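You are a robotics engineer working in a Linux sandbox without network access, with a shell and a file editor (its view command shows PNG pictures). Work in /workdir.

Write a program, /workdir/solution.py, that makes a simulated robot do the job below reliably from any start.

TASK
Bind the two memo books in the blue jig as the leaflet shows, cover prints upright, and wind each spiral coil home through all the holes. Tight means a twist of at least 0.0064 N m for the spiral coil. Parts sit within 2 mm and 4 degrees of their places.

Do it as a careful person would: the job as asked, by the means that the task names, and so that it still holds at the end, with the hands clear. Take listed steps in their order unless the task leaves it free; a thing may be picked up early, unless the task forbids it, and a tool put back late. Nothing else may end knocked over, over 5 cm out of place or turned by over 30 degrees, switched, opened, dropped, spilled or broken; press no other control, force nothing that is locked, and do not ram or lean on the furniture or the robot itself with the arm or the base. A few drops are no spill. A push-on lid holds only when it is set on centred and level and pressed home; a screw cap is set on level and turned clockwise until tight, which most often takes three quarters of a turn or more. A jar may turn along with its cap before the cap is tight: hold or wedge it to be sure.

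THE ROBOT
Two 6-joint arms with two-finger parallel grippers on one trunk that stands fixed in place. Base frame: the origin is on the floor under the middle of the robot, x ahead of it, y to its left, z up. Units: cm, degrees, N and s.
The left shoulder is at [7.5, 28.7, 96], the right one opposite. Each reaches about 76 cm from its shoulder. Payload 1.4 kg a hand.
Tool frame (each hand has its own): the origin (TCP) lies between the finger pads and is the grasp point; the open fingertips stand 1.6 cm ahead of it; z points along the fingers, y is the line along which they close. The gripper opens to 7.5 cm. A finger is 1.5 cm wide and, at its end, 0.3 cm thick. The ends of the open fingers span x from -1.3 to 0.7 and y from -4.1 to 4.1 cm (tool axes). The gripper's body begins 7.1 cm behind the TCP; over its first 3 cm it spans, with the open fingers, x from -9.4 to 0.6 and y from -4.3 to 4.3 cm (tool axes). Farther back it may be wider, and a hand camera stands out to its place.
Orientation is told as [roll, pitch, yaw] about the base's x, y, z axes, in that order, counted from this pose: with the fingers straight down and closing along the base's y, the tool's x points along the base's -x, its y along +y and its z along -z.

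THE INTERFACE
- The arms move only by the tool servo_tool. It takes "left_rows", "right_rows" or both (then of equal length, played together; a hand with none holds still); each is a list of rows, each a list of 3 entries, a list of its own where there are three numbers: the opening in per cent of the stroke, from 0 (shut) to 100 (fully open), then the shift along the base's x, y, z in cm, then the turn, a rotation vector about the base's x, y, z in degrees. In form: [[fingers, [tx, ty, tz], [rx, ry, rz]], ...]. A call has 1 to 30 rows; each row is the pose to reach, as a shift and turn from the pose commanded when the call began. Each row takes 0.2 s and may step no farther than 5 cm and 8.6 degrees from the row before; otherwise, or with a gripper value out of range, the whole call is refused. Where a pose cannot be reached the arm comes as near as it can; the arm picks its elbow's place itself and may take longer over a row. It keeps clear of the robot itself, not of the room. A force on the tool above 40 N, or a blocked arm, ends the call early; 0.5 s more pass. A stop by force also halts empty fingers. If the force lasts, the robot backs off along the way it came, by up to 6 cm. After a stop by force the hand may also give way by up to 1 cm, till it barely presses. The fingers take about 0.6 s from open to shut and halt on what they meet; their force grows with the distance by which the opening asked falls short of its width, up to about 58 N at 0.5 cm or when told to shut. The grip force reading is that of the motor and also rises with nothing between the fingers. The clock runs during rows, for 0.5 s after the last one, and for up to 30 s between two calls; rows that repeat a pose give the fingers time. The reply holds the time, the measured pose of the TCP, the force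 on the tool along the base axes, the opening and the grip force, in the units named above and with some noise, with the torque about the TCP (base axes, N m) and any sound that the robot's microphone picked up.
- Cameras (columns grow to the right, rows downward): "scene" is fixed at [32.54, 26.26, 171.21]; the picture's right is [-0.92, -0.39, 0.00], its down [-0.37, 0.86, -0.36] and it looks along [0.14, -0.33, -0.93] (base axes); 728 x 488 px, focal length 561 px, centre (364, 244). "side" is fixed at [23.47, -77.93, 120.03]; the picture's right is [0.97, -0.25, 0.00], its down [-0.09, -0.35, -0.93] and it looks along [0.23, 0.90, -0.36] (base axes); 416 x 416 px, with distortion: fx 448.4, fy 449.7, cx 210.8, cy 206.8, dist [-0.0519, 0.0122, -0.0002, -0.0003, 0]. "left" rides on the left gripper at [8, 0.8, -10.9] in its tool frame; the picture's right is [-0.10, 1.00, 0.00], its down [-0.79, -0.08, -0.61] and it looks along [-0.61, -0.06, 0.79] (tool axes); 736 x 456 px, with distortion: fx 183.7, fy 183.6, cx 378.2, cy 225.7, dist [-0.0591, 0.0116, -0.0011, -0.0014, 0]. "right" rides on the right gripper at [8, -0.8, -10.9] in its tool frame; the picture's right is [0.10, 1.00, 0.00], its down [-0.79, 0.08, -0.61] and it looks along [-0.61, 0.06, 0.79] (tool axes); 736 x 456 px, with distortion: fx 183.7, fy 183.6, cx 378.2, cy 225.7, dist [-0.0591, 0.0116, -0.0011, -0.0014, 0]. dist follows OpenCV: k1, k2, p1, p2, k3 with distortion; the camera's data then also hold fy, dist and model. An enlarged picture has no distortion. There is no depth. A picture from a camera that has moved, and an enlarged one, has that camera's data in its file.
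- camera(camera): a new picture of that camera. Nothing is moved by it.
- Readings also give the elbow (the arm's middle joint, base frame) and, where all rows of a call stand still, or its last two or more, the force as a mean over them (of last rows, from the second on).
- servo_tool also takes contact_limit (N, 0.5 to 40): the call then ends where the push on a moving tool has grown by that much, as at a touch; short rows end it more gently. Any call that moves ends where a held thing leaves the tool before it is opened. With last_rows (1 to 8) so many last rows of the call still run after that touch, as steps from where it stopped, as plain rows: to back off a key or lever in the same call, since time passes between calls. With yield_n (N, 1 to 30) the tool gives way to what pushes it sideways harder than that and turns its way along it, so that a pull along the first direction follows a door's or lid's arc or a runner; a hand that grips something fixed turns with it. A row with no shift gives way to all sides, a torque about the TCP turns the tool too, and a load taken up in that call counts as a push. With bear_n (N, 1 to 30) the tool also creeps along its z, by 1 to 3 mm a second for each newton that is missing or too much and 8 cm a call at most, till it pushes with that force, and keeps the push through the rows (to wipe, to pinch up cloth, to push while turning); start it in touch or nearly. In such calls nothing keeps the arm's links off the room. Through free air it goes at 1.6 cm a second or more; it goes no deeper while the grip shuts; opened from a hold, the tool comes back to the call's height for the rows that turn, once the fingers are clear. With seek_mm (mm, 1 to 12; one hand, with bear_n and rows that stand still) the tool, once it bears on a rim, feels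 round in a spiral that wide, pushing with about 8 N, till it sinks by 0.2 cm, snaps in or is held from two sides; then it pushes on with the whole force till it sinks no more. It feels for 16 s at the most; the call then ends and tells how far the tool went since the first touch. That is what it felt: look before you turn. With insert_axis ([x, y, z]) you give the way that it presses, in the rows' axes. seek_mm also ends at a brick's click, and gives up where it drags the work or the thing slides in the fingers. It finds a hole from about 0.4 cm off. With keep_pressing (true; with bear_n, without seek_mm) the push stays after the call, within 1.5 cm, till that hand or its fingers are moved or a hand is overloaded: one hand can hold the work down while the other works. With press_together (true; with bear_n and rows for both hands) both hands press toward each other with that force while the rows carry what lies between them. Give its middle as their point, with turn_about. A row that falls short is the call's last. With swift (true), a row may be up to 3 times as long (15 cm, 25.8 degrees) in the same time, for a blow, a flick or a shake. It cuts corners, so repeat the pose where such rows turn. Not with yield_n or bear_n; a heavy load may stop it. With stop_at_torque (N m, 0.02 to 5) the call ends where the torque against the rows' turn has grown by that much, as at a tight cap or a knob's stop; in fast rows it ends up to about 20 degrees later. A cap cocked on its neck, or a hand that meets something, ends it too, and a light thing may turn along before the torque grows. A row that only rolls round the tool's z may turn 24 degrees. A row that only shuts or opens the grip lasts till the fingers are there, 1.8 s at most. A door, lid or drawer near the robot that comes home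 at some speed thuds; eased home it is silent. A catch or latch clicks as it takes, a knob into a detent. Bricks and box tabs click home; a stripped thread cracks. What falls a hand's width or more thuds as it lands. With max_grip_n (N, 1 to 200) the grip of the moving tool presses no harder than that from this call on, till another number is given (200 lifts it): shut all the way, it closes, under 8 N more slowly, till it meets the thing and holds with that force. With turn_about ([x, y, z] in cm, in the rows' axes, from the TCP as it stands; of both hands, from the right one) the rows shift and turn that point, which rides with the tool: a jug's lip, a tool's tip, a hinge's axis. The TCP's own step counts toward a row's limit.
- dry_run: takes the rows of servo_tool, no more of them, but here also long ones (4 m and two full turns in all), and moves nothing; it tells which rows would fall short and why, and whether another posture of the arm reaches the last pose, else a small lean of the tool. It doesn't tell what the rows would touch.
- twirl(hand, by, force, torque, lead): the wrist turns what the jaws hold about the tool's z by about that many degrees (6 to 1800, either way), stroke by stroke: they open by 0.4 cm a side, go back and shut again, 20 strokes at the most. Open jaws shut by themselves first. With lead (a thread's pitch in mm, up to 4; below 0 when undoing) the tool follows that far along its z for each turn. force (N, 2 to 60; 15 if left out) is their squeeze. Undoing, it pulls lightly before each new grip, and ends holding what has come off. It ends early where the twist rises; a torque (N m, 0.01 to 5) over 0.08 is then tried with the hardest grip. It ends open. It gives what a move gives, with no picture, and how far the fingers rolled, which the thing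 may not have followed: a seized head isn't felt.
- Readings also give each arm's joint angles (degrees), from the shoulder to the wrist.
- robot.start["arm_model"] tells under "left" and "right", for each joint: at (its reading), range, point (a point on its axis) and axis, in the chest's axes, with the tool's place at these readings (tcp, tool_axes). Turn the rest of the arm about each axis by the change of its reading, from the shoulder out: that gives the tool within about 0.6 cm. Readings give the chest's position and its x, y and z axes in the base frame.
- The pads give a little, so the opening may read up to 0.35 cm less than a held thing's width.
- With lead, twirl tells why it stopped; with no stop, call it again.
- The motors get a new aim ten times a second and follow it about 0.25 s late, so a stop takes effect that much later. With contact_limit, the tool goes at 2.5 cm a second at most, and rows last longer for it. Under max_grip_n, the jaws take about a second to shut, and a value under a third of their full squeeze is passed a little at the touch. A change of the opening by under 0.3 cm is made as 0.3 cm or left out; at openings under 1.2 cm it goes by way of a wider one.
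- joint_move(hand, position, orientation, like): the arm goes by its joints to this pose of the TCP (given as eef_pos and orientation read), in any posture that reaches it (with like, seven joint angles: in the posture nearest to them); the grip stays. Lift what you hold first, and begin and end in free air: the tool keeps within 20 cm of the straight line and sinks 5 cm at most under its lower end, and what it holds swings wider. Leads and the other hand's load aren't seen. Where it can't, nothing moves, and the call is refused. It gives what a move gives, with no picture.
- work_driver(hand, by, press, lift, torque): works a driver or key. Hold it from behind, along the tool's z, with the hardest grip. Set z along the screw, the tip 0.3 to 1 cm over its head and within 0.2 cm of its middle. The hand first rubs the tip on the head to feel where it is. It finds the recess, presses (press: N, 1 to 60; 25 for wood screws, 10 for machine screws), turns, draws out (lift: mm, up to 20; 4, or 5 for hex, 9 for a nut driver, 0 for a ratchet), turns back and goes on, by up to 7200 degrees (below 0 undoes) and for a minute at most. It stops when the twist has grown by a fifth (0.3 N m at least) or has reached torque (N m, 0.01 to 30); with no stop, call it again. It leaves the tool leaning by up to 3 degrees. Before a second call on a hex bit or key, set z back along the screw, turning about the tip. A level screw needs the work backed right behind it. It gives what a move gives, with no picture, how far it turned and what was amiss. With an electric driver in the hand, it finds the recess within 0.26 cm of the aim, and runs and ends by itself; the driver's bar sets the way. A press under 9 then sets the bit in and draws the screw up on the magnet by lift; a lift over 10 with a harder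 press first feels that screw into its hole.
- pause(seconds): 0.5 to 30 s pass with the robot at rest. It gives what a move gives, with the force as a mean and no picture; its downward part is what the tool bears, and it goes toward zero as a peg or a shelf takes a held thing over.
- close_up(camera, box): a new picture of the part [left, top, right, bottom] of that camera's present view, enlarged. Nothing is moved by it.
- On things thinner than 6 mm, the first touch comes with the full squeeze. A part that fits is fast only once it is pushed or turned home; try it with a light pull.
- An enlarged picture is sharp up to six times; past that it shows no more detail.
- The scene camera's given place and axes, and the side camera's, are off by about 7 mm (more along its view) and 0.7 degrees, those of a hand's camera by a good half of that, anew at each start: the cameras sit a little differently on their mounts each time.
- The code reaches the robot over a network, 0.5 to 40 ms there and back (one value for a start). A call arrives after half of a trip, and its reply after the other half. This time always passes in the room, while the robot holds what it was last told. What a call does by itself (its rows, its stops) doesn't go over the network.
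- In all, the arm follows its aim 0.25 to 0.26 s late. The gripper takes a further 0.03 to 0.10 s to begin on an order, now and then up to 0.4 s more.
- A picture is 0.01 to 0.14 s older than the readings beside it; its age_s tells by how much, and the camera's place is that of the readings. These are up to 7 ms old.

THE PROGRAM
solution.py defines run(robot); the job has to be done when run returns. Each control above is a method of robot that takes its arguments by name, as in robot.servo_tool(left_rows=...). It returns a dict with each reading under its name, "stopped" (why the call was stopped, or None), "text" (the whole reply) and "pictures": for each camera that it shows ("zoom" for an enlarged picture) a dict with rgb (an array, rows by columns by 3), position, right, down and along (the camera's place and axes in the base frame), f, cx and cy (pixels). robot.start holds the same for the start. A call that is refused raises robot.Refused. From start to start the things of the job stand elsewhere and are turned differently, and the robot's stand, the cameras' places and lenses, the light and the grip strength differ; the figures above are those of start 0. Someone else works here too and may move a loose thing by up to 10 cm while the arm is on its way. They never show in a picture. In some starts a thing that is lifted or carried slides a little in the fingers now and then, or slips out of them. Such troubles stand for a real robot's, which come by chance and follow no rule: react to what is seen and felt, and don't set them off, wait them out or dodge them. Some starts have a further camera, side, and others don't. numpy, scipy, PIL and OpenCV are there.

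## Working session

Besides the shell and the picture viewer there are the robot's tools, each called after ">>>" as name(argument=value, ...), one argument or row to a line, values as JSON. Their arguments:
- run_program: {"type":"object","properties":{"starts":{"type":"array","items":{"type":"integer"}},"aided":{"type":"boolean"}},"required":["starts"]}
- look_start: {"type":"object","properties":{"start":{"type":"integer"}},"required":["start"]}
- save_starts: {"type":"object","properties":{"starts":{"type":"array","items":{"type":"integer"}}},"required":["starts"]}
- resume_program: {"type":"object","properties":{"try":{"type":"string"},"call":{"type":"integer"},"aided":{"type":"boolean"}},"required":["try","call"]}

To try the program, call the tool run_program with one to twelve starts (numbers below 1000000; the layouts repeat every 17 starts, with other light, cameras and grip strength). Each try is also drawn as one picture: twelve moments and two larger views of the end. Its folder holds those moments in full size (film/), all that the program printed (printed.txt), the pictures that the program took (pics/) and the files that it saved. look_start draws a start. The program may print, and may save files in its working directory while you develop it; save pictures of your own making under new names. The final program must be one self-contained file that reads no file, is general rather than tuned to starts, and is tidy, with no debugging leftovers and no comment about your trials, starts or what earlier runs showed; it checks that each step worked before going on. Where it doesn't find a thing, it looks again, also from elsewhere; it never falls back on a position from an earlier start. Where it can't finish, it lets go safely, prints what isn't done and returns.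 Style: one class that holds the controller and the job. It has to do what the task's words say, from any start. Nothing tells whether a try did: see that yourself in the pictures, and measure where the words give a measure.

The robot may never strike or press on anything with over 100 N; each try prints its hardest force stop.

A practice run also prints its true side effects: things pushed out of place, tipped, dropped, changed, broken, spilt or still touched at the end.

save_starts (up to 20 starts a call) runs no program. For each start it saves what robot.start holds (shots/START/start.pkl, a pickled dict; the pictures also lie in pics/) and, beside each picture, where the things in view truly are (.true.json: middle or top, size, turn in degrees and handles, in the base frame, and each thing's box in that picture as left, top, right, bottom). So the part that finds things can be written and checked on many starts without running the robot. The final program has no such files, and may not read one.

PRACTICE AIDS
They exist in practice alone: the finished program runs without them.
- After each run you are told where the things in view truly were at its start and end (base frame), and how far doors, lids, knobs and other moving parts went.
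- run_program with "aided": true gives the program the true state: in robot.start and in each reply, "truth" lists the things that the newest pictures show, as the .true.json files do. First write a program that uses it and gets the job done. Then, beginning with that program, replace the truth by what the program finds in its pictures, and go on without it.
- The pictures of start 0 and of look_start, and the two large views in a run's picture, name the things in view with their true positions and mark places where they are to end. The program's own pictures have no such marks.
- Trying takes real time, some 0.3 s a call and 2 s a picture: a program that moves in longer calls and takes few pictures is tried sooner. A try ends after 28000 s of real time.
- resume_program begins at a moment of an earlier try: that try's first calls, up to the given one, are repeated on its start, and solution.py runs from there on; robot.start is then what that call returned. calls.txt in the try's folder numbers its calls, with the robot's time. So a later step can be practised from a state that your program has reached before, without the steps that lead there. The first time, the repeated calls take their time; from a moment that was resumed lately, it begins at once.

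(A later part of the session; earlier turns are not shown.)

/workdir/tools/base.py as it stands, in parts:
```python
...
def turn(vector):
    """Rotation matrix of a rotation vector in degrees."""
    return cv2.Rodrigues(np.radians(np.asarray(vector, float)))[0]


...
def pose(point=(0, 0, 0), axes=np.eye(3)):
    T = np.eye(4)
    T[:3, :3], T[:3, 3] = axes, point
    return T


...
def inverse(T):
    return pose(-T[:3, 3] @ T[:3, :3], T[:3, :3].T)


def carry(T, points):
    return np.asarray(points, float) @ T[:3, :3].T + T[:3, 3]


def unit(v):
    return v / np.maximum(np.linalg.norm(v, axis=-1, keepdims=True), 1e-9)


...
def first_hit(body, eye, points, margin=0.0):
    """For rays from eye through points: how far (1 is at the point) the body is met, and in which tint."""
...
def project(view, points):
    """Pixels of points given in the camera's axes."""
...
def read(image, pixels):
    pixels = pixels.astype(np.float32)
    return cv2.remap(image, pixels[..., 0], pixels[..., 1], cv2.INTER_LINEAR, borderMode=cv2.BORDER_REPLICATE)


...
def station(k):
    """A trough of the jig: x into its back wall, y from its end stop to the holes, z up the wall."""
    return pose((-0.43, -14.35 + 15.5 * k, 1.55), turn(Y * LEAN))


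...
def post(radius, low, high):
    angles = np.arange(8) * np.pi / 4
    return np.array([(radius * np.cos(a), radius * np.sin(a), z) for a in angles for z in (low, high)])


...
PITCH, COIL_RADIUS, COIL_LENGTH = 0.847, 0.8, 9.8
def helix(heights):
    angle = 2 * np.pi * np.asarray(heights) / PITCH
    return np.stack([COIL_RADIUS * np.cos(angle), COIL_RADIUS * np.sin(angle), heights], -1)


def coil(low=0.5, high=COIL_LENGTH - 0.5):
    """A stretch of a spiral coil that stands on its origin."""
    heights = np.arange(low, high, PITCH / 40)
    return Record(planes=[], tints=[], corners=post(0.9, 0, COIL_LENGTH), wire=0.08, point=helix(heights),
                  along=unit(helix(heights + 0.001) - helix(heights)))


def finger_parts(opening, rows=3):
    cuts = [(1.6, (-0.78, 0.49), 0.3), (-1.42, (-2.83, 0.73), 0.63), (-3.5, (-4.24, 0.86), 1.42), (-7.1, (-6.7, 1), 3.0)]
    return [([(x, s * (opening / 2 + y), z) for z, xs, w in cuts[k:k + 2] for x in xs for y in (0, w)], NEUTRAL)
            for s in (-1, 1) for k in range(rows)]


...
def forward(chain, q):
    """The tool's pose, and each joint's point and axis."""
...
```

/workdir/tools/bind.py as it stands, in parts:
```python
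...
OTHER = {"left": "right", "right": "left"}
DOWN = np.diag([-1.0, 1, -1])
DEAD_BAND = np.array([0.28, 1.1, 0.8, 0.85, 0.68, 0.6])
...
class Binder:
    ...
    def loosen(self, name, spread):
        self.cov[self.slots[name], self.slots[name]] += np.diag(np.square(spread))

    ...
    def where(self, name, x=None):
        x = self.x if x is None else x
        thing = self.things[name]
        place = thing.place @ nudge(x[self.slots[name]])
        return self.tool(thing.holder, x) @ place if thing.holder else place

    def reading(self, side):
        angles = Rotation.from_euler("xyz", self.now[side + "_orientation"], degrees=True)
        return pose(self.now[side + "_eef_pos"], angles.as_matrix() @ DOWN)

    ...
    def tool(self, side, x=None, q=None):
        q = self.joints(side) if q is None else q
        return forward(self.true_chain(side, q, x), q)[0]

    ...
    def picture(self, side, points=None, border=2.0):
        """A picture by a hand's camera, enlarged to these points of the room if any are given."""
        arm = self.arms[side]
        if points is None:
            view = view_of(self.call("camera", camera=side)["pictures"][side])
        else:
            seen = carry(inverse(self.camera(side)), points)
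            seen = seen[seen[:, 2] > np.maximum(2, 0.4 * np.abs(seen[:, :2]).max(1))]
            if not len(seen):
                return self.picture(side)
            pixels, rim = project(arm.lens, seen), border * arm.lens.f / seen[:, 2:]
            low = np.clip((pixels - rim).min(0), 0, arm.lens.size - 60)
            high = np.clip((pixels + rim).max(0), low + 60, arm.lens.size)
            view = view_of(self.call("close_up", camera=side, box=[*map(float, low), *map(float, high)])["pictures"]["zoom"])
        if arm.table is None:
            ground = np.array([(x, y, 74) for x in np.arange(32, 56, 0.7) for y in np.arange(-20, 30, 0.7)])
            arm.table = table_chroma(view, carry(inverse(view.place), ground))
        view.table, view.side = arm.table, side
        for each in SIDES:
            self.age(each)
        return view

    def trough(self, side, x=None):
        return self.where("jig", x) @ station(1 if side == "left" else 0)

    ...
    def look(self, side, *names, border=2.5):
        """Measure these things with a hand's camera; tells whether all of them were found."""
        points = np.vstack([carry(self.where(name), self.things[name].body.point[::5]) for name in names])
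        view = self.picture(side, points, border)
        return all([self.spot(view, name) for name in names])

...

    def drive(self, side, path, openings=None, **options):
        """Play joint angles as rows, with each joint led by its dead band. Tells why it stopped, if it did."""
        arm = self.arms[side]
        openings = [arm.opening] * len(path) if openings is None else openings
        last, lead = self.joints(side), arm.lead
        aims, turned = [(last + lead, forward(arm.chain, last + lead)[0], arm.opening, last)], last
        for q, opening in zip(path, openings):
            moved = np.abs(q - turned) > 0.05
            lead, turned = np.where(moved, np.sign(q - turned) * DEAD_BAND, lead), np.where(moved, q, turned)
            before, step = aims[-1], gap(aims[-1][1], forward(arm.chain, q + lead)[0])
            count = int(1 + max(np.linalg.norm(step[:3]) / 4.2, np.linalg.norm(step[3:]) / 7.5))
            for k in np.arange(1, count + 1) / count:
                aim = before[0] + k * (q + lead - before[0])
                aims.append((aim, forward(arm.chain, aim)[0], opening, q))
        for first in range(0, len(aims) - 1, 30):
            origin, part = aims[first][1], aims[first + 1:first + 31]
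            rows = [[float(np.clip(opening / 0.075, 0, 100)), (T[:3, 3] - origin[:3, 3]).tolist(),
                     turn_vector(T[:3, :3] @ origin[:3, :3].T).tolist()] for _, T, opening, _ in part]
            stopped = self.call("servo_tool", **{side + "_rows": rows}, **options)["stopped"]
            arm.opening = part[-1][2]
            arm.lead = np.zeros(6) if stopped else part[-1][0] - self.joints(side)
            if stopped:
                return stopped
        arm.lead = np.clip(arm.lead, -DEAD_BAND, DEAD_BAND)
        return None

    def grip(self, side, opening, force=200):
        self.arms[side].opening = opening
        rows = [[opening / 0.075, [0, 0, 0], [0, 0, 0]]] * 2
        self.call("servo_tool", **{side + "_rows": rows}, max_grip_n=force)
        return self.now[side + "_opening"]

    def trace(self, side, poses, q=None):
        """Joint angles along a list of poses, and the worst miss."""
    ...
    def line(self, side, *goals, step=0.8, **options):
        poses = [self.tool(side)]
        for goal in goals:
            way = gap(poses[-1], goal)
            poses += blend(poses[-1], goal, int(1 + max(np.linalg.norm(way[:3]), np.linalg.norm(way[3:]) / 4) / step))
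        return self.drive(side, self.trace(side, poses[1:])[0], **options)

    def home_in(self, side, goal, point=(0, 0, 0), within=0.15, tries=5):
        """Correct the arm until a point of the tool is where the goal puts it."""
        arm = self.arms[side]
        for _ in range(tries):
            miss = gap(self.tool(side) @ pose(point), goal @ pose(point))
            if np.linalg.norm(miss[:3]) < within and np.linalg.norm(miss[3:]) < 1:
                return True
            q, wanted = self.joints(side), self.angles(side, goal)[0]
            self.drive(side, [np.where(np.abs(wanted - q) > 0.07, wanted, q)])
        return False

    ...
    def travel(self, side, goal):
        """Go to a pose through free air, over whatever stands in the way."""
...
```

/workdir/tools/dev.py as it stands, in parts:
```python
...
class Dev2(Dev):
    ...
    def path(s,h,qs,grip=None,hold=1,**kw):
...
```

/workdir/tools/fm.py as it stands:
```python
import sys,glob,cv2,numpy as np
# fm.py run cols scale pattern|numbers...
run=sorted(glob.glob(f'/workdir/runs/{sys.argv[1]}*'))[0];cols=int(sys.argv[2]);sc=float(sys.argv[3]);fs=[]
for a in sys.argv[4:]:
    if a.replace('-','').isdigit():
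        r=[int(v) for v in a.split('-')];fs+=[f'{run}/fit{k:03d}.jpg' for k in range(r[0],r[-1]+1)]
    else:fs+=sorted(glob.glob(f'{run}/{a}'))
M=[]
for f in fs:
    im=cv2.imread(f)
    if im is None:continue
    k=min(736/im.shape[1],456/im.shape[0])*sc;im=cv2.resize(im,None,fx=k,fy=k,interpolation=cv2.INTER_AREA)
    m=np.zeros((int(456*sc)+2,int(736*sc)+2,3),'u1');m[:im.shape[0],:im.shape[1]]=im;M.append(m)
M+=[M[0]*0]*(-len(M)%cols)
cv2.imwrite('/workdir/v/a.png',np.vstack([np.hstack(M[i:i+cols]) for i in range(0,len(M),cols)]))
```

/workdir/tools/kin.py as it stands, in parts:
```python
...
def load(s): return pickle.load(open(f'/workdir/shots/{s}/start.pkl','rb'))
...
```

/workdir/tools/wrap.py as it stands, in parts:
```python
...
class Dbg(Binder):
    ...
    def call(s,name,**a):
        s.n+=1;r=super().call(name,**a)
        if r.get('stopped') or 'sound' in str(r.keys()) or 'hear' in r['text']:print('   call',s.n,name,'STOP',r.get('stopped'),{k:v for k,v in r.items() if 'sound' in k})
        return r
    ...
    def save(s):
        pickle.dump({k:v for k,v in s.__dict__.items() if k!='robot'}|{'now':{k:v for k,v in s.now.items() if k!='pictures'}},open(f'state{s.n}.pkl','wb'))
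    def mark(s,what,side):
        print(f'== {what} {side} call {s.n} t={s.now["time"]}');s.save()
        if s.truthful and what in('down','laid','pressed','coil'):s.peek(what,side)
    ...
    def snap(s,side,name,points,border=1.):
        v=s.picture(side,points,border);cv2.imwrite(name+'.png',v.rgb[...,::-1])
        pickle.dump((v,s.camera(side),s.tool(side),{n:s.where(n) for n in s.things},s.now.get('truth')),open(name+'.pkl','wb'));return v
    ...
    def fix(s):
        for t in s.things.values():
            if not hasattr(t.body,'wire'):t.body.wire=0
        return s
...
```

View /workdir/v/a.png

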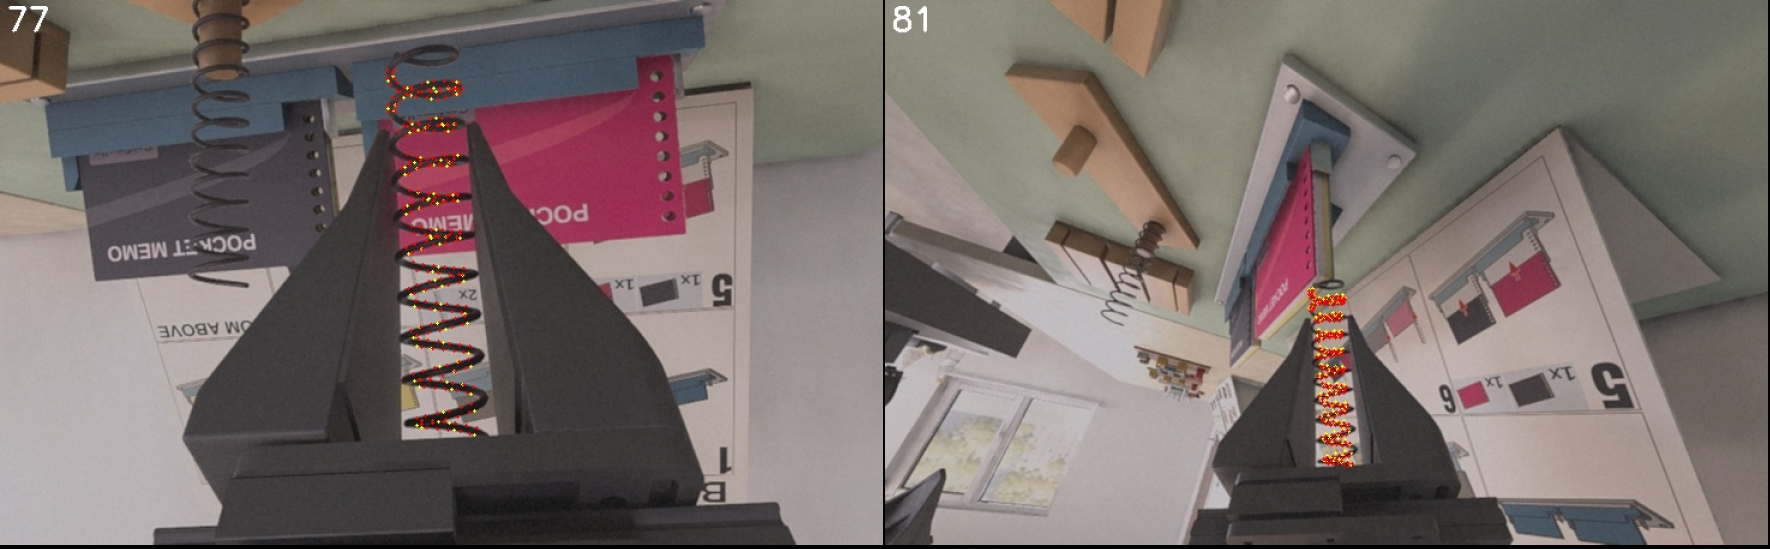

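```bash
cd /workdir; cat >> tools/wrap.py <<'E'
    def rel(s,side='left',J=None):
        """true coil bottom in the true trough frame (assuming it leans as the trough)"""
        T=pose(J or s.J)@station(1 if side=='left' else 0);o=''
        for t in s.now.get('truth',[]):
            c=carry(inverse(T),t['centre'])
            if t['name']=='spiral coil' and abs(c[1]-12.75)<4 and abs(c[0])<4:o+=f"coil {c-4.9*Z} yaw {t['yaw']} tilt {t['tilt']}"
        for t in s.now.get('truth',[]):
            c=carry(inverse(T),t['centre'])
            if t['name'] in('back board','front cover') and abs(c[1]-6.4)<4 and abs(c[0])<4:o+=f" | {t['name'][0]} {c-[0,6.35,3.8]} {t['tilt']}"
        return o
    def tr(s,tag,side='left',hand='left',pic=True):
        if pic:s.peek2(tag,side,hand)
        b=gap(s.trough(side),s.where(hand+' load')) if hand+' load' in s.things else ''
        print(f'{tag:8s}',s.n,s.rel(side),'\n        belief',b,'F',s.now[hand+'_ft_force'],'w',s.now[hand+'_opening'])
    def peek2(s,tag,side,hand='left'):
        v=s.picture(OTHER[hand],carry(s.trough(side),box((-2,1),(10,15),(4,12))),1)
        cv2.imwrite(f'peek{s.n:03d}_{tag}.jpg',v.rgb[...,::-1])
E
cat > solution.py <<'E'
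import sys; sys.path.insert(0,'/workdir/tools')
from wrap import *
def run(robot):
    d=Dbg(robot,'/workdir/runs/015_start10/state263.pkl').fix();s='left';d.J=(52,9.5,74)
    d.things['left load'].body=coil();d.loosen('left load',[.3,.3,.2,1,1,0]);d.look(s,'left load',border=1.5);d.look(s,'left load',border=1.5)
    def at(up,az,x=-.62,y=12.8):
        C=inverse(d.tool(s))@d.where('left load');f=C[:3,:3].T@Z;az0=np.degrees(np.arctan2(f[1],f[0]))
        return d.trough(s)@pose((x,y,7.6+up),turn(Z*(az-az0)))@inverse(C)
    tip=lambda:(inverse(d.tool(s))@d.where('left load'))[:3,3]
    d.travel(s,at(2.5,-50))
    for az in(-50,-20,10,40):
        d.drive(s,d.trace(s,[at(1.8,a) for a in range(max(-50,az-25),az+1,5)])[0]);d.tr(f'az{az}');d.look(s,'jig');d.look(s,'left load',border=1.5);d.tr('looked',pic=False)
    d.line(s,at(.7,40));d.home_in(s,at(.7,40),point=tip(),within=.1,tries=8);d.look(s,'jig');d.look('right','jig','left load');d.tr('over')
    d.mark('ready',s)
    for up in(.4,.1,-.2,-.5):
        d.home_in(s,at(up,40),point=tip(),within=.1,tries=3);d.tr(f'up{up}');d.save()
E
```

```text
(no output)
```

>>> resume_program(
  try="015_start10",
  call=263,
  aided=true,
)

```text
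start 10: the program ran to its end; ended at 396 s after 48 calls; force stops 0; side effects: w coil is still touched; picture: runs/018_start10/film.png
truly, at the start (base frame, cm): back board middle [42.5, 27.4, 78.4], turned -106.0 degrees; squared block middle [39.1, 28.4, 78.4], turned -106.0 degrees; ruled block middle [35.6, 29.4, 78.4], turned -106.0 degrees; front cover middle [32.1, 30.3, 78.4], turned -106.0 degrees; back board middle [43.2, -5.5, 78.4], turned -87.0 degrees; squared block middle [39.6, -5.6, 78.4], turned -87.0 degrees; ruled block middle [36.0, -5.8, 78.4], turned -87.0 degrees; front cover middle [32.4, -6.0, 78.4], turned -87.0 degrees; spiral coil middle [37.7, 15.0, 80.1], turned -62.0 degrees; spiral coil middle [41.5, 8.0, 80.1], turned -62.0 degrees; sheet rack middle [37.3, 28.9, 75.3], turned -106.0 degrees; peg board middle [39.6, 11.5, 76.1], turned -62.0 degrees; type galley middle [41.5, -65.5, 74.4], turned -90.0 degrees; sheet rack middle [37.8, -5.7, 75.3], turned -87.0 degrees; leaflet middle [70.1, 8.8, 87.3], turned -90.0 degrees
truly, at the end (base frame, cm): back board middle [52.4, 17.0, 79.3], turned -90.0 degrees; squared block middle [52.1, 17.0, 79.4], turned -90.0 degrees; ruled block middle [51.7, 17.0, 79.5], turned -90.0 degrees; front cover middle [51.5, 17.0, 79.7], turned -90.0 degrees; back board middle [52.4, 1.6, 79.3], turned -90.0 degrees; squared block middle [52.1, 1.7, 79.4], turned -90.0 degrees; ruled block middle [51.7, 1.6, 79.5], turned -90.0 degrees; front cover middle [51.4, 1.6, 79.6], turned -90.0 degrees; spiral coil middle [54.3, 23.5, 87.4], turned -15.0 degrees; spiral coil middle [41.6, 7.8, 80.1], turned -63.0 degrees; sheet rack middle [37.2, 28.9, 75.3], turned -105.0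 degrees; peg board middle [39.8, 11.4, 76.1], turned -63.0 degrees; leaflet middle [70.1, 8.8, 87.3], turned -90.0 degrees; sheet rack middle [38.1, -5.7, 75.3], turned -88.0 degrees
6.0 tilt 14 | b [-0.17  0.    0.04] 15 | f [-1.21  0.    0.07] 15 
        belief [-0.51 12.61  9.83  0.23 -0.68 44.65] F [-6.0, 2.6, -0.9] w 1.77
   fit84 l jig [-0.    0.28 -0.32  0.28  0.31 -0.2 ] sd [0.03 0.03 0.07 0.36 0.3  0.13] share 0.61 surprise 3 
   fit85 l left load [ 0.   -0.01 -0.    0.03 -0.    0.  ] sd [0.02 0.02 0.01 0.38 0.26 4.46] share 0.75 surprise 0 
looked   279 coil [-0.56 12.55  9.29] yaw -46.0 tilt 15 | b [-0.17  0.    0.04] 15 | f [-1.21  0.    0.07] 15 
        belief [-0.63 12.4  10.03 -0.16 -0.72 44.72] F [-6.0, 2.6, -0.9] w 1.77
az40     281 coil [-0.05 12.35  9.32] yaw -15.0 tilt 14 | b [-0.17  0.    0.04] 15 | f [-1.21  0.    0.07] 15 
        belief [-0.31 12.56  9.93 -0.04 -0.6  75.08] F [-8.0, 3.8, -1.6] w 1.77
   fit86 l jig [-0.29  0.15  0.25  0.21  0.46  0.13] sd [0.04 0.02 0.09 0.41 0.22 0.19] share 0.56 surprise 4 
   fit87 l left load [-0.   -0.    0.   -0.01 -0.   -0.  ] sd [0.02 0.02 0.01 0.37 0.24 4.46] share 0.80 surprise 0 
looked   283 coil [-0.32 12.45  9.15] yaw -15.0 tilt 15 | b [-0.17  0.    0.04] 15 | f [-1.21  0.    0.07] 15 
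        belief [-0.   12.42  9.74 -0.38 -0.88 75.  ] F [-8.0, 3.8, -1.6] w 1.77
   fit88 l jig [ 0.18  0.16  0.03  0.18 -0.24  0.19] sd [0.03 0.01 0.06 0.31 0.2  0.15] share 0.61 surprise 5 
   fit89 r jig [ 0.09 -0.33 -0.24 -0.26  0.35 -0.36] sd [0.09 0.06 0.11 0.28 1.11 0.29] share 0.44 surprise 1 
   fit90 r left load [ 0.04 -0.08 -0.11 -0.04  0.04  0.01] sd [0.86 0.66 0.17 3.14 3.25 4.47] share 0.39 surprise 2 
over     295 coil [-0.53 12.55  7.64] yaw -15.0 tilt 15 | b [-0.17  0.    0.04] 15 | f [-1.21  0.    0.07] 15 
        belief [-0.55 12.66  8.01 -0.09  0.06 75.09] F [6.1, -1.4, -0.1] w 1.77
== ready left call 295 t=386.9
up0.4    299 coil [-0.63 12.55  7.61] yaw -15.0 tilt 15 | b [-0.17  0.    0.04] 15 | f [-1.21  0.    0.07] 15 
        belief [-0.68 12.75  8.03 -0.01  0.06 75.16] F [-0.9, -0.5, -1.3] w 1.77
up0.1    303 coil [-0.65 12.75  7.3 ] yaw -15.0 tilt 16 | b [-0.17  0.    0.04] 15 | f [-1.21  0.    0.07] 16 
        belief [-0.68 12.85  7.62  0.09  0.05 75.13] F [-5.0, 2.3, -0.4] w 1.77
up-0.2   307 coil [-0.43 12.85  7.25] yaw -15.0 tilt 17 | b [-0.17  0.    0.04] 16 | f [-1.12  0.    0.09] 16 
        belief [-0.46 12.93  7.5  -0.14 -0.35 75.25] F [4.9, -1.0, 6.3] w 1.77
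up-0.5   311 coil [-0.43 12.85  7.25] yaw -15.0 tilt 16 | b [-0.17  0.    0.04] 16 | f [-1.14  0.    0.19] 16 
        belief [-0.51 12.67  7.49 -0.26 -0.51 74.93] F [-6.9, 2.1, 2.2] w 1.77
```

```bash
cd /workdir; head -22 runs/018_start10/printed.txt; python3 tools/fm.py 018 3 0.8 'peek*over*' 'peek*up*' 88
```

```text
   fit78 l left load [-0.22  0.17  0.13  0.08  0.03 -0.  ] sd [0.02 0.03 0.01 0.38 0.3  4.46] share 0.71 surprise 1 
   fit79 l left load [-0.    0.    0.    0.    0.02 -0.  ] sd [0.02 0.03 0.01 0.39 0.3  4.47] share 0.72 surprise 0 
   travel left room 2.62 need 2.0 0 4 q [  1.36  46.28  63.3   56.3   61.31 -39.31]
az-50    269 coil [-0.21 12.55  8.35] yaw -104.0 tilt 16 | b [-0.17  0.    0.04] 15 | f [-1.21  0.    0.07] 15 
        belief [ -0.48  12.69   8.94   0.04   0.44 -15.34] F [5.2, 0.0, 0.3] w 1.77
   fit80 l jig [-0.2   0.08  0.26  0.52 -0.05 -0.36] sd [0.01 0.04 0.06 0.24 0.31 0.05] share 0.63 surprise 4 
   fit81 l left load [ 0.   -0.    0.    0.05 -0.01 -0.  ] sd [0.02 0.02 0.01 0.37 0.25 4.46] share 0.82 surprise 0 
looked   271 coil [-0.21 12.55  8.35] yaw -105.0 tilt 16 | b [-0.17  0.    0.04] 15 | f [-1.21  0.    0.07] 15 
        belief [ -0.26  12.7    8.61  -0.44   0.47 -15.11] F [5.2, 0.0, 0.3] w 1.77
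az-20    273 coil [-0.63 12.45  8.75] yaw -76.0 tilt 15 | b [-0.17  0.    0.04] 15 | f [-1.21  0.    0.07] 15 
        belief [-0.58 12.56  9.23 -0.08 -0.08 13.89] F [7.5, -0.7, -0.5] w 1.77
   fit82 l jig [ 0.23  0.04  0.01 -0.57 -0.4   0.01] sd [0.01 0.02 0.04 0.21 0.38 0.07] share 0.69 surprise 4 
   fit83 l left load [ 0.   -0.    0.    0.04 -0.01 -0.  ] sd [0.02 0.02 0.01 0.37 0.26 4.46] share 0.77 surprise 0 
looked   275 coil [-0.53 12.55  8.78] yaw -76.0 tilt 15 | b [-0.17  0.    0.04] 15 | f [-1.21  0.    0.07] 15 
        belief [-0.77 12.47  9.27  0.38  0.13 13.93] F [7.5, -0.7, -0.5] w 1.77
az10     277 coil [-0.46 12.45  9.31] yaw -46.0 tilt 14 | b [-0.17  0.    0.04] 15 | f [-1.21  0.    0.07] 15 
        belief [-0.51 12.61  9.83  0.23 -0.68 44.65] F [-6.0, 2.6, -0.9] w 1.77
   fit84 l jig [-0.    0.28 -0.32  0.28  0.31 -0.2 ] sd [0.03 0.03 0.07 0.36 0.3  0.13] share 0.61 surprise 3 
   fit85 l left load [ 0.   -0.01 -0.    0.03 -0.    0.  ] sd [0.02 0.02 0.01 0.38 0.26 4.46] share 0.75 surprise 0 
looked   279 coil [-0.56 12.55  9.29] yaw -46.0 tilt 15 | b [-0.17  0.    0.04] 15 | f [-1.21  0.    0.07] 15 
        belief [-0.63 12.4  10.03 -0.16 -0.72 44.72] F [-6.0, 2.6, -0.9] w 1.77
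az40     281 coil [-0.05 12.35  9.32] yaw -15.0 tilt 14 | b [-0.17  0.    0.04] 15 | f [-1.21  0.    0.07] 15 
```

View /workdir/v/a.png

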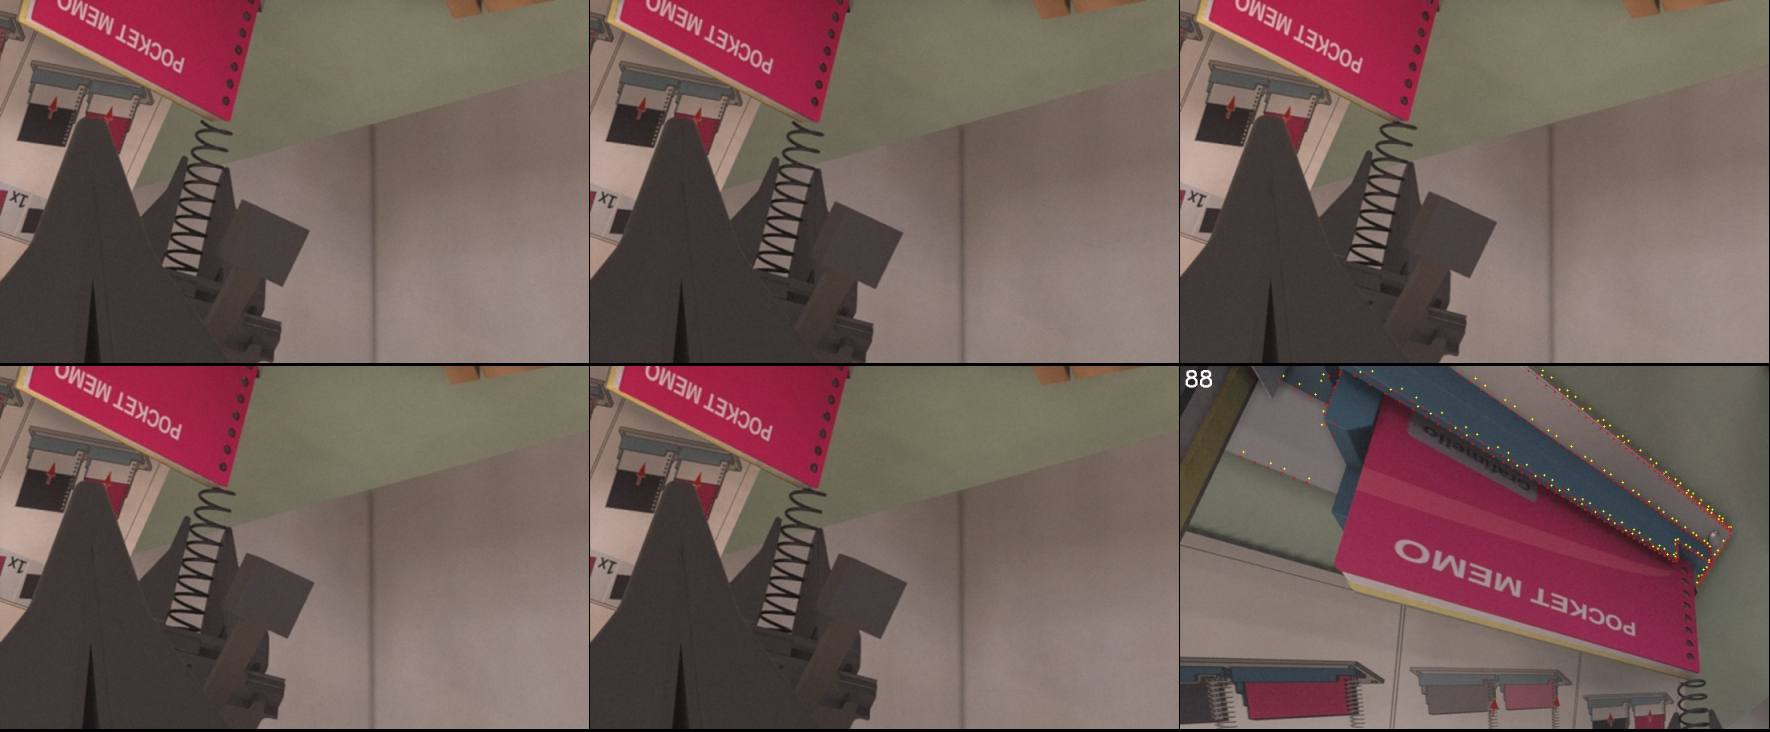

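```bash
cd /workdir/runs/018_start10; sed -n '262,312p' calls.txt | cut -c1-150; for f in pics/*.json; do python3 -c "
import json,sys;j=json.load(open('$f'));print('$f',j.get('position'),j.get('along'),j.get('age_s'),[k for k in j if k not in('position','along','right','down','f','cx','cy','age_s')])"; done | head -30
```

```text
262 364.1 s close_up
263 365.0 s servo_tool
264 365.0 s close_up
265 365.1 s close_up
266 372.0 s servo_tool
267 373.1 s servo_tool
268 373.8 s servo_tool
269 373.8 s close_up
270 373.8 s close_up
271 374.0 s close_up
272 375.8 s servo_tool
273 375.8 s close_up
274 375.8 s close_up
275 376.0 s close_up
276 377.8 s servo_tool
277 377.8 s close_up
278 377.8 s close_up
279 378.0 s close_up
280 379.8 s servo_tool
281 379.8 s close_up
282 379.8 s close_up
283 380.0 s close_up
284 381.0 s servo_tool
285 381.7 s servo_tool
286 382.4 s servo_tool
287 383.1 s servo_tool
288 383.8 s servo_tool
289 384.6 s servo_tool
290 385.4 s servo_tool
291 386.2 s servo_tool
292 386.9 s servo_tool
293 386.9 s close_up
294 387.0 s close_up
295 387.3 s close_up
296 388.0 s servo_tool
297 388.8 s servo_tool
298 389.7 s servo_tool
299 389.7 s close_up
300 390.4 s servo_tool
301 391.2 s servo_tool
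302 391.9 s servo_tool
303 391.9 s close_up
304 392.7 s servo_tool
305 393.4 s servo_tool
306 394.1 s servo_tool
307 394.1 s close_up
308 394.9 s servo_tool
309 395.7 s servo_tool
310 396.4 s servo_tool
311 396.4 s close_up
pics/305_zoom.json [24.72, 16.54, 86.57] [0.9695, -0.1448, -0.198] 0.049 []
pics/306_zoom.json [24.72, 16.54, 86.57] [0.9695, -0.1448, -0.1979] 0.046 []
pics/310_zoom.json [22.41, -15.66, 104.9] [0.6767, 0.6489, -0.3479] 0.043 []
pics/311_zoom.json [47.47, 33.61, 92.49] [0.5125, -0.7747, -0.3706] 0.023 []
pics/312_zoom.json [47.53, 33.6, 92.48] [0.513, -0.775, -0.3691] 0.047 []
pics/314_zoom.json [22.41, -15.67, 104.89] [0.6766, 0.6487, -0.3484] 0.034 []
pics/315_zoom.json [43.2, 28.01, 94.01] [0.8147, -0.3829, -0.4356] 0.047 []
pics/316_zoom.json [43.22, 27.94, 93.99] [0.8196, -0.3733, -0.4348] 0.051 []
pics/319_zoom.json [22.41, -15.68, 104.87] [0.6766, 0.6485, -0.3488] 0.038 []
pics/320_zoom.json [42.56, 20.97, 94.45] [0.8906, 0.1322, -0.4351] 0.028 []
pics/321_zoom.json [42.48, 20.92, 94.45] [0.888, 0.1421, -0.4374] 0.031 []
pics/323_zoom.json [22.41, -15.69, 104.86] [0.6765, 0.6484, -0.3493] 0.028 []
pics/324_zoom.json [45.47, 14.46, 93.58] [0.7031, 0.6022, -0.3781] 0.042 []
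pics/325_zoom.json [45.35, 14.48, 93.59] [0.6958, 0.61, -0.3791] 0.028 []
pics/335_zoom.json [44.76, 14.79, 92.28] [0.6968, 0.6042, -0.3864] 0.049 []
pics/336_zoom.json [22.43, -15.72, 104.85] [0.6764, 0.6477, -0.3508] 0.029 []
pics/337_zoom.json [22.43, -15.72, 104.85] [0.6764, 0.6477, -0.3508] 0.046 []
pics/341_zoom.json [22.43, -15.72, 104.83] [0.6763, 0.6476, -0.3513] 0.031 []
pics/345_zoom.json [22.43, -15.73, 104.82] [0.6762, 0.6474, -0.3516] 0.029 []
pics/349_zoom.json [22.43, -15.73, 104.81] [0.6762, 0.6473, -0.352] 0.036 []
pics/353_zoom.json [22.43, -15.74, 104.8] [0.6761, 0.6472, -0.3523] 0.044 []
```

```bash
cd /workdir; cat >> tools/wrap.py <<'E'
    def at(s,up,az,x=-.62,y=12.8,side='left',hand='left'):
        C=inverse(s.tool(hand))@s.where(hand+' load');f=C[:3,:3].T@Z;az0=np.degrees(np.arctan2(f[1],f[0]))
        return s.trough(side)@pose((x,y,7.6+up),turn(Z*(az-az0)))@inverse(C)
    def tip(s,hand='left'):return (inverse(s.tool(hand))@s.where(hand+' load'))[:3,3]
E
cat > solution.py <<'E'
import sys; sys.path.insert(0,'/workdir/tools')
from wrap import *
def run(robot):
    d=Dbg(robot,'/workdir/runs/018_start10/state303.pkl').fix();s='left'
    d.tr('start')
    for az in range(30,-41,-10):
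        up=0-(40-az)/360*PITCH
        d.drive(s,d.trace(s,[d.at(up,az+5),d.at(up,az)])[0]);p=[d.reading(s)[:3,3]]
        for k in range(2):d.call('pause',seconds=.5);p.append(d.reading(s)[:3,3])
        print('creep',np.diff(p,axis=0).ravel());d.tr(f'az{az}');d.save()
    d.grip(s,3.2);d.call('pause',seconds=1);d.tr('open')
E
```

```text
(no output)
```

>>> resume_program(
  try="018_start10",
  call=303,
  aided=true,
)

```text
start 10: the program ran to its end; ended at 418 s after 36 calls; force stops 0; side effects: none; picture: runs/019_start10/film.png
truly, at the start (base frame, cm): back board middle [42.5, 27.4, 78.4], turned -106.0 degrees; squared block middle [39.1, 28.4, 78.4], turned -106.0 degrees; ruled block middle [35.6, 29.4, 78.4], turned -106.0 degrees; front cover middle [32.1, 30.3, 78.4], turned -106.0 degrees; back board middle [43.2, -5.5, 78.4], turned -87.0 degrees; squared block middle [39.6, -5.6, 78.4], turned -87.0 degrees; ruled block middle [36.0, -5.8, 78.4], turned -87.0 degrees; front cover middle [32.4, -6.0, 78.4], turned -87.0 degrees; spiral coil middle [37.7, 15.0, 80.1], turned -62.0 degrees; spiral coil middle [41.5, 8.0, 80.1], turned -62.0 degrees; sheet rack middle [37.3, 28.9, 75.3], turned -106.0 degrees; peg board middle [39.6, 11.5, 76.1], turned -62.0 degrees; type galley middle [41.5, -65.5, 74.4], turned -90.0 degrees; sheet rack middle [37.8, -5.7, 75.3], turned -87.0 degrees; leaflet middle [70.1, 8.8, 87.3], turned -90.0 degrees
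truly, at the end (base frame, cm): back board middle [52.4, 17.0, 79.3], turned -90.0 degrees; squared block middle [52.1, 17.0, 79.4], turned -90.0 degrees; ruled block middle [51.7, 17.0, 79.5], turned -90.0 degrees; front cover middle [51.4, 17.0, 79.6], turned -90.0 degrees; back board middle [52.4, 1.6, 79.3], turned -90.0 degrees; squared block middle [52.1, 1.7, 79.4], turned -90.0 degrees; ruled block middle [51.7, 1.6, 79.5], turned -90.0 degrees; front cover middle [51.4, 1.6, 79.6], turned -90.0 degrees; spiral coil middle [54.1, 23.4, 87.3], turned -93.0 degrees; spiral coil middle [41.6, 7.8, 80.1], turned -63.0 degrees; sheet rack middle [37.2, 28.9, 75.3], turned -105.0 degrees; peg board middle [39.8, 11.4, 76.1], turned -63.0 degrees; leaflet middle [70.1, 8.8, 87.3], turned -90.0 degrees; sheet rack middle [38.1, -5.7, 75.3], turned -88.0 degrees
start    304 coil [-0.65 12.75  7.3 ] yaw -15.0 tilt 16 | b [-0.17  0.    0.04] 15 | f [-1.21  0.    0.07] 16 
        belief [-0.68 12.87  7.59  0.09  0.05 75.13] F [-5.7, 1.8, -0.1] w 1.77
creep [ 0.01 -0.05 -0.01  0.    0.    0.  ]
az30     308 coil [-0.53 12.75  7.23] yaw -25.0 tilt 16 | b [-0.17  0.    0.04] 16 | f [-1.21  0.    0.07] 16 
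        belief [-0.5  12.89  7.67  0.02 -0.3  65.1 ] F [6.4, -2.2, 1.0] w 1.77
creep [ 0.03 -0.07 -0.01  0.    0.    0.  ]
az20     312 coil [-0.43 12.75  7.25] yaw -35.0 tilt 17 | b [-0.17  0.    0.04] 16 | f [-1.21  0.    0.07] 16 
        belief [-0.45 12.87  7.66 -0.21 -0.16 55.07] F [6.0, -2.3, 1.6] w 1.77
creep [ 0.03 -0.05 -0.01  0.    0.    0.  ]
az10     316 coil [-0.53 12.65  7.23] yaw -45.0 tilt 16 | b [-0.27  0.    0.01] 16 | f [-1.21  0.    0.07] 16 
        belief [-0.41 12.79  7.66  0.   -0.42 45.4 ] F [6.3, -1.1, 1.7] w 1.77
creep [ 0.   -0.08 -0.01  0.    0.    0.  ]
az0      320 coil [-0.53 12.75  7.23] yaw -56.0 tilt 16 | b [-0.27  0.    0.01] 16 | f [-1.21  0.    0.07] 16 
        belief [-0.44 12.78  7.64 -0.46 -0.49 34.66] F [6.2, -2.4, 0.0] w 1.77
creep [-0.01 -0.03 -0.01  0.    0.    0.  ]
az-10    324 coil [-0.53 12.65  7.23] yaw -65.0 tilt 16 | b [-0.27  0.    0.01] 16 | f [-1.21  0.    0.07] 16 
        belief [-0.46 12.77  7.6  -0.2  -0.63 25.52] F [5.5, -1.6, 1.5] w 1.77
creep [-0.05 -0.01  0.    0.    0.    0.01]
az-20    328 coil [-0.72 12.75  7.18] yaw -75.0 tilt 15 | b [-0.29  0.    0.11] 15 | f [-1.21  0.1   0.07] 15 
        belief [-0.7  12.88  7.53  0.36 -0.2  14.97] F [-6.2, 0.3, 0.0] w 1.77
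creep [-0.02  0.01  0.    0.    0.01  0.  ]
az-30    332 coil [-0.72 12.75  7.18] yaw -85.0 tilt 15 | b [-0.29  0.    0.11] 15 | f [-1.21  0.1   0.07] 15 
        belief [-0.7  12.9   7.51  0.17 -0.13  4.66] F [-7.1, -0.6, 0.7] w 1.77
creep [-0.04 -0.02  0.01  0.    0.    0.  ]
az-40    336 coil [-0.69 12.75  7.08] yaw -93.0 tilt 15 | b [-0.17  0.    0.04] 16 | f [-1.21  0.    0.07] 16 
        belief [-0.68 12.86  7.49  0.27  0.1  -4.59] F [-6.5, -0.6, -0.3] w 1.77
open     339 coil [-0.6  12.75  7.1 ] yaw -93.0 tilt 16 | b [-0.17  0.    0.04] 16 | f [-1.21  0.    0.07] 16 
        belief [-0.96 12.85  6.93  0.28  1.24 -4.55] F [-5.2, 0.4, 0.6] w 3.16
```

```bash
cd /workdir; cat runs/019_start10/printed.txt
```

```text
start    304 coil [-0.65 12.75  7.3 ] yaw -15.0 tilt 16 | b [-0.17  0.    0.04] 15 | f [-1.21  0.    0.07] 16 
        belief [-0.68 12.87  7.59  0.09  0.05 75.13] F [-5.7, 1.8, -0.1] w 1.77
creep [ 0.01 -0.05 -0.01  0.    0.    0.  ]
az30     308 coil [-0.53 12.75  7.23] yaw -25.0 tilt 16 | b [-0.17  0.    0.04] 16 | f [-1.21  0.    0.07] 16 
        belief [-0.5  12.89  7.67  0.02 -0.3  65.1 ] F [6.4, -2.2, 1.0] w 1.77
creep [ 0.03 -0.07 -0.01  0.    0.    0.  ]
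az20     312 coil [-0.43 12.75  7.25] yaw -35.0 tilt 17 | b [-0.17  0.    0.04] 16 | f [-1.21  0.    0.07] 16 
        belief [-0.45 12.87  7.66 -0.21 -0.16 55.07] F [6.0, -2.3, 1.6] w 1.77
creep [ 0.03 -0.05 -0.01  0.    0.    0.  ]
az10     316 coil [-0.53 12.65  7.23] yaw -45.0 tilt 16 | b [-0.27  0.    0.01] 16 | f [-1.21  0.    0.07] 16 
        belief [-0.41 12.79  7.66  0.   -0.42 45.4 ] F [6.3, -1.1, 1.7] w 1.77
creep [ 0.   -0.08 -0.01  0.    0.    0.  ]
az0      320 coil [-0.53 12.75  7.23] yaw -56.0 tilt 16 | b [-0.27  0.    0.01] 16 | f [-1.21  0.    0.07] 16 
        belief [-0.44 12.78  7.64 -0.46 -0.49 34.66] F [6.2, -2.4, 0.0] w 1.77
creep [-0.01 -0.03 -0.01  0.    0.    0.  ]
az-10    324 coil [-0.53 12.65  7.23] yaw -65.0 tilt 16 | b [-0.27  0.    0.01] 16 | f [-1.21  0.    0.07] 16 
        belief [-0.46 12.77  7.6  -0.2  -0.63 25.52] F [5.5, -1.6, 1.5] w 1.77
creep [-0.05 -0.01  0.    0.    0.    0.01]
az-20    328 coil [-0.72 12.75  7.18] yaw -75.0 tilt 15 | b [-0.29  0.    0.11] 15 | f [-1.21  0.1   0.07] 15 
        belief [-0.7  12.88  7.53  0.36 -0.2  14.97] F [-6.2, 0.3, 0.0] w 1.77
creep [-0.02  0.01  0.    0.    0.01  0.  ]
az-30    332 coil [-0.72 12.75  7.18] yaw -85.0 tilt 15 | b [-0.29  0.    0.11] 15 | f [-1.21  0.1   0.07] 15 
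        belief [-0.7  12.9   7.51  0.17 -0.13  4.66] F [-7.1, -0.6, 0.7] w 1.77
creep [-0.04 -0.02  0.01  0.    0.    0.  ]
az-40    336 coil [-0.69 12.75  7.08] yaw -93.0 tilt 15 | b [-0.17  0.    0.04] 16 | f [-1.21  0.    0.07] 16 
        belief [-0.68 12.86  7.49  0.27  0.1  -4.59] F [-6.5, -0.6, -0.3] w 1.77
open     339 coil [-0.6  12.75  7.1 ] yaw -93.0 tilt 16 | b [-0.17  0.    0.04] 16 | f [-1.21  0.    0.07] 16 
        belief [-0.96 12.85  6.93  0.28  1.24 -4.55] F [-5.2, 0.4, 0.6] w 3.16
```

```bash
cd /workdir/tools; cp bind.py bind_v1.py; python3 - <<'E'
s=open('bind.py').read()
s=s.replace('''        view.table, view.side = arm.table, side
''','''        view.table, view.side = arm.table, side
        T = view.place @ inverse(arm.mount)
        self.now[side + "_eef_pos"] = T[:3, 3]
        self.now[side + "_orientation"] = Rotation.from_matrix(T[:3, :3] @ DOWN).as_euler("xyz", degrees=True)
''')
s=s.replace('''        for first in range(0, len(aims) - 1, 30):''','''        aims += aims[-1:] * 2
        for first in range(0, len(aims) - 1, 30):''')
s=s.replace('''    def drive(self, side, path, openings=None, **options):''','''    def drive(self, side, path, openings=None, slack=False, **options):''')
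s=s.replace('''            lead, turned = np.where(moved, np.sign(q - turned) * DEAD_BAND, lead), np.where(moved, q, turned)''','''            lead = np.where(moved, np.sign(q - turned) * DEAD_BAND, 0 if slack else lead)
            turned = np.where(moved, q, turned)''')
s=s.replace('''            self.drive(side, [np.where(np.abs(wanted - q) > 0.07, wanted, q)])''','''            _, points, axes = forward(arm.chain, q)
            lever = np.maximum(8, np.linalg.norm(np.cross(axes, carry(goal, point) - points), axis=1))
            error = np.abs(np.radians(wanted - q)) * lever
            self.drive(side, [np.where(error >= min(error.max(), within / 2), wanted, q)], slack=True)''')
open('bind.py','w').write(s)
s=open('base.py').read()
s=s.replace('''def finger_parts(''','''def wire_evidence(view, place, heights, others):
    """For heights along a coil's screw line: 1 where the picture shows wire, -1 where it shows none."""
    core = carry(place, helix(heights))
    pixel = project(view, core)
    across = unit(project(view, carry(place, helix(heights + 0.001))) - pixel)[:, ::-1] * [-1, 1]
    light = view.log.mean(2)
    shade = [read(light, (pixel + k * across * view.f[0] / core[:, 2:])[None])[0] for k in (-0.17, -0.04, 0, 0.04, 0.17)]
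    middle = np.min(shade[1:4], 0)
    ridge = np.minimum(shade[0], shade[4]) - middle
    shown = (core[:, 2] > 2) & (pixel > 3).all(1) & (pixel < view.size - 4).all(1)
    for other, at, margin in others:
        shown &= first_hit(other, inverse(at)[:3, 3], carry(inverse(at), core), margin)[0] > 1
    wire = shown & (ridge > 0.25)
    if wire.sum() < 20:
        return 0 * heights
    bright = np.clip((middle - np.median(middle[wire]) - 0.35) / 0.25, 0, 1)
    return shown * (np.clip((ridge - 0.1) / 0.2, 0, 1) * (1 - bright) - bright)


def finger_parts(''')
open('base.py','w').write(s)
E
cd ..; cat > solution.py <<'E'
import sys; sys.path.insert(0,'/workdir/tools')
from wrap import *
def run(robot):
    d=Dbg(robot,'/workdir/runs/018_start10/state295.pkl').fix();s='left';L='left load'
    d.line(s,d.at(1.5,40))
    v=d.snap(s,'held',carry(d.where(L),post(1,-1.5,11)),1)
    d.things[L].place=d.things[L].place@pose(-.4*Z,turn(-Z*360*.4/PITCH))
    for k,(x,y) in enumerate([(-.6,12.4),(-.6,13.2),(-.25,12.8),(-.95,12.8),(-.6,12.55),(-.6,13.05),(-.6,12.8)]):
        d.line(s,d.at(.7,20,x,y));d.look(s,'jig',L)
        n=d.n;ok=d.home_in(s,d.at(.35,20,x,y),point=d.tip(),within=.1,tries=8);print(ok,d.n-n);d.tr(f'{x} {y}')
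        d.line(s,d.at(-.4,20,x,y),step=.25);d.tr('down')
        d.line(s,d.at(.7,20,x,y),step=.25);d.tr('up')
E
```

```text
(no output)
```

>>> resume_program(
  try="018_start10",
  call=295,
  aided=true,
)

```text
start 10: the program ran to its end; ended at 471 s after 94 calls; force stops 0; side effects: w coil is still touched; picture: runs/020_start10/film.png
truly, at the start (base frame, cm): back board middle [42.5, 27.4, 78.4], turned -106.0 degrees; squared block middle [39.1, 28.4, 78.4], turned -106.0 degrees; ruled block middle [35.6, 29.4, 78.4], turned -106.0 degrees; front cover middle [32.1, 30.3, 78.4], turned -106.0 degrees; back board middle [43.2, -5.5, 78.4], turned -87.0 degrees; squared block middle [39.6, -5.6, 78.4], turned -87.0 degrees; ruled block middle [36.0, -5.8, 78.4], turned -87.0 degrees; front cover middle [32.4, -6.0, 78.4], turned -87.0 degrees; spiral coil middle [37.7, 15.0, 80.1], turned -62.0 degrees; spiral coil middle [41.5, 8.0, 80.1], turned -62.0 degrees; sheet rack middle [37.3, 28.9, 75.3], turned -106.0 degrees; peg board middle [39.6, 11.5, 76.1], turned -62.0 degrees; type galley middle [41.5, -65.5, 74.4], turned -90.0 degrees; sheet rack middle [37.8, -5.7, 75.3], turned -87.0 degrees; leaflet middle [70.1, 8.8, 87.3], turned -90.0 degrees
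truly, at the end (base frame, cm): back board middle [52.4, 17.0, 79.3], turned -90.0 degrees; squared block middle [52.1, 17.0, 79.4], turned -90.0 degrees; ruled block middle [51.7, 17.0, 79.5], turned -90.0 degrees; front cover middle [51.7, 16.9, 80.6], turned -90.0 degrees; back board middle [52.4, 1.6, 79.3], turned -90.0 degrees; squared block middle [52.1, 1.7, 79.4], turned -90.0 degrees; ruled block middle [51.7, 1.6, 79.5], turned -90.0 degrees; front cover middle [51.4, 1.6, 79.6], turned -90.0 degrees; spiral coil middle [54.3, 23.2, 88.6], turned -32.0 degrees; spiral coil middle [41.6, 7.8, 80.1], turned -63.0 degrees; sheet rack middle [37.2, 28.9, 75.3], turned -105.0 degrees; leaflet middle [70.1, 8.8, 87.3], turned -90.0 degrees; peg board middle [39.8, 11.4, 76.1], turned -63.0 degrees; sheet rack middle [38.1, -5.7, 75.3], turned -88.0 degrees
 -0.04  0.08 -0.01] sd [0.02 0.03 0.06 0.41 0.4  0.17] share 0.62 surprise 0 
   fit100 l left load [ 0.07  0.03 -0.    0.11  0.36 -0.  ] sd [0.05 0.06 0.02 1.07 0.59 4.47] share 0.54 surprise 7 
True 3
-0.6 12.55 359 coil [-0.71 12.45  7.9 ] yaw -33.0 tilt 15 | b [-0.17  0.    0.04] 15 | f [-1.22 -0.1   0.48] 15 
        belief [  -0.66   12.57    7.89   -0.14    0.16 -114.55] F [-1.2, 2.0, -1.2] w 1.77
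down     361 coil [-0.53 12.45  7.64] yaw -34.0 tilt 15 | b [-0.17  0.    0.04] 15 | f [-1.17 -0.1   0.29] 15 
        belief [  -0.51   12.59    7.65    0.47   -0.01 -114.87] F [5.0, -1.4, 3.6] w 1.77
up       363 coil [-0.78 12.35  7.78] yaw -32.0 tilt 15 | b [-0.17  0.    0.04] 15 | f [-1.19 -0.1   0.38] 15 
        belief [  -0.74   12.54    7.73   -0.31   -0.02 -114.59] F [-7.7, 3.5, -0.8] w 1.77
   fit101 l jig [ 0.1   0.14  0.07 -0.01 -0.08  0.26] sd [0.02 0.03 0.06 0.4  0.35 0.17] share 0.65 surprise 2 
   fit102 l left load [ 0.06  0.02 -0.    0.06  0.44 -0.01] sd [0.05 0.06 0.02 1.1  0.6  4.47] share 0.52 surprise 5 
True 6
-0.6 13.05 372 coil [-0.61 12.65  7.93] yaw -33.0 tilt 16 | b [-0.17  0.    0.04] 15 | f [-1.17  0.    0.7 ] 15 
        belief [  -0.58   13.02    7.92   -0.09   -0.07 -114.94] F [3.6, -1.3, -0.8] w 1.77
down     374 coil [-0.55 12.85  7.32] yaw -33.0 tilt 16 | b [-0.17  0.    0.04] 16 | f [-1.21  0.1   0.07] 16 
        belief [  -0.5    12.93    7.22    0.56   -0.16 -114.37] F [5.7, -1.1, 0.6] w 1.73
up       376 coil [-0.62 12.85  8.34] yaw -33.0 tilt 16 | b [-0.17  0.    0.04] 16 | f [-1.18  0.    1.11] 16 
        belief [  -0.52   13.08    8.16    0.33   -0.11 -114.39] F [-5.8, 2.3, -1.2] w 1.73
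   fit103 l jig [-0.18 -0.14 -0.08 -0.04  0.15 -0.33] sd [0.02 0.03 0.05 0.37 0.39 0.15] share 0.63 surprise 2 
   fit104 l left load [ 0.03 -0.    0.01 -0.08 -0.18  0.  ] sd [0.05 0.06 0.02 1.04 0.59 4.47] share 0.53 surprise 1 
True 6
-0.6 12.8 385 coil [-0.66 12.65  8.12] yaw -32.0 tilt 15 | b [-0.17  0.    0.04] 16 | f [-1.2 -0.1  0.8] 15 
        belief [  -0.6    12.86    8.02    0.14    0.03 -114.55] F [0.1, 0.6, 2.2] w 1.73
down     387 coil [-0.65 12.65  7.3 ] yaw -32.0 tilt 16 | b [-0.17  0.    0.04] 15 | f [-1.21  0.    0.07] 15 
        belief [  -0.5    12.8     7.19    0.12   -0.06 -114.62] F [0.6, 0.5, 3.1] w 1.73
up       389 coil [-0.74 12.55  8.41] yaw -32.0 tilt 15 | b [-0.17  0.    0.04] 15 | f [-1.18 -0.1   1.11] 15 
        belief [  -0.64   12.85    8.34   -0.17    0.17 -114.78] F [-6.9, 2.3, -1.8] w 1.73
```

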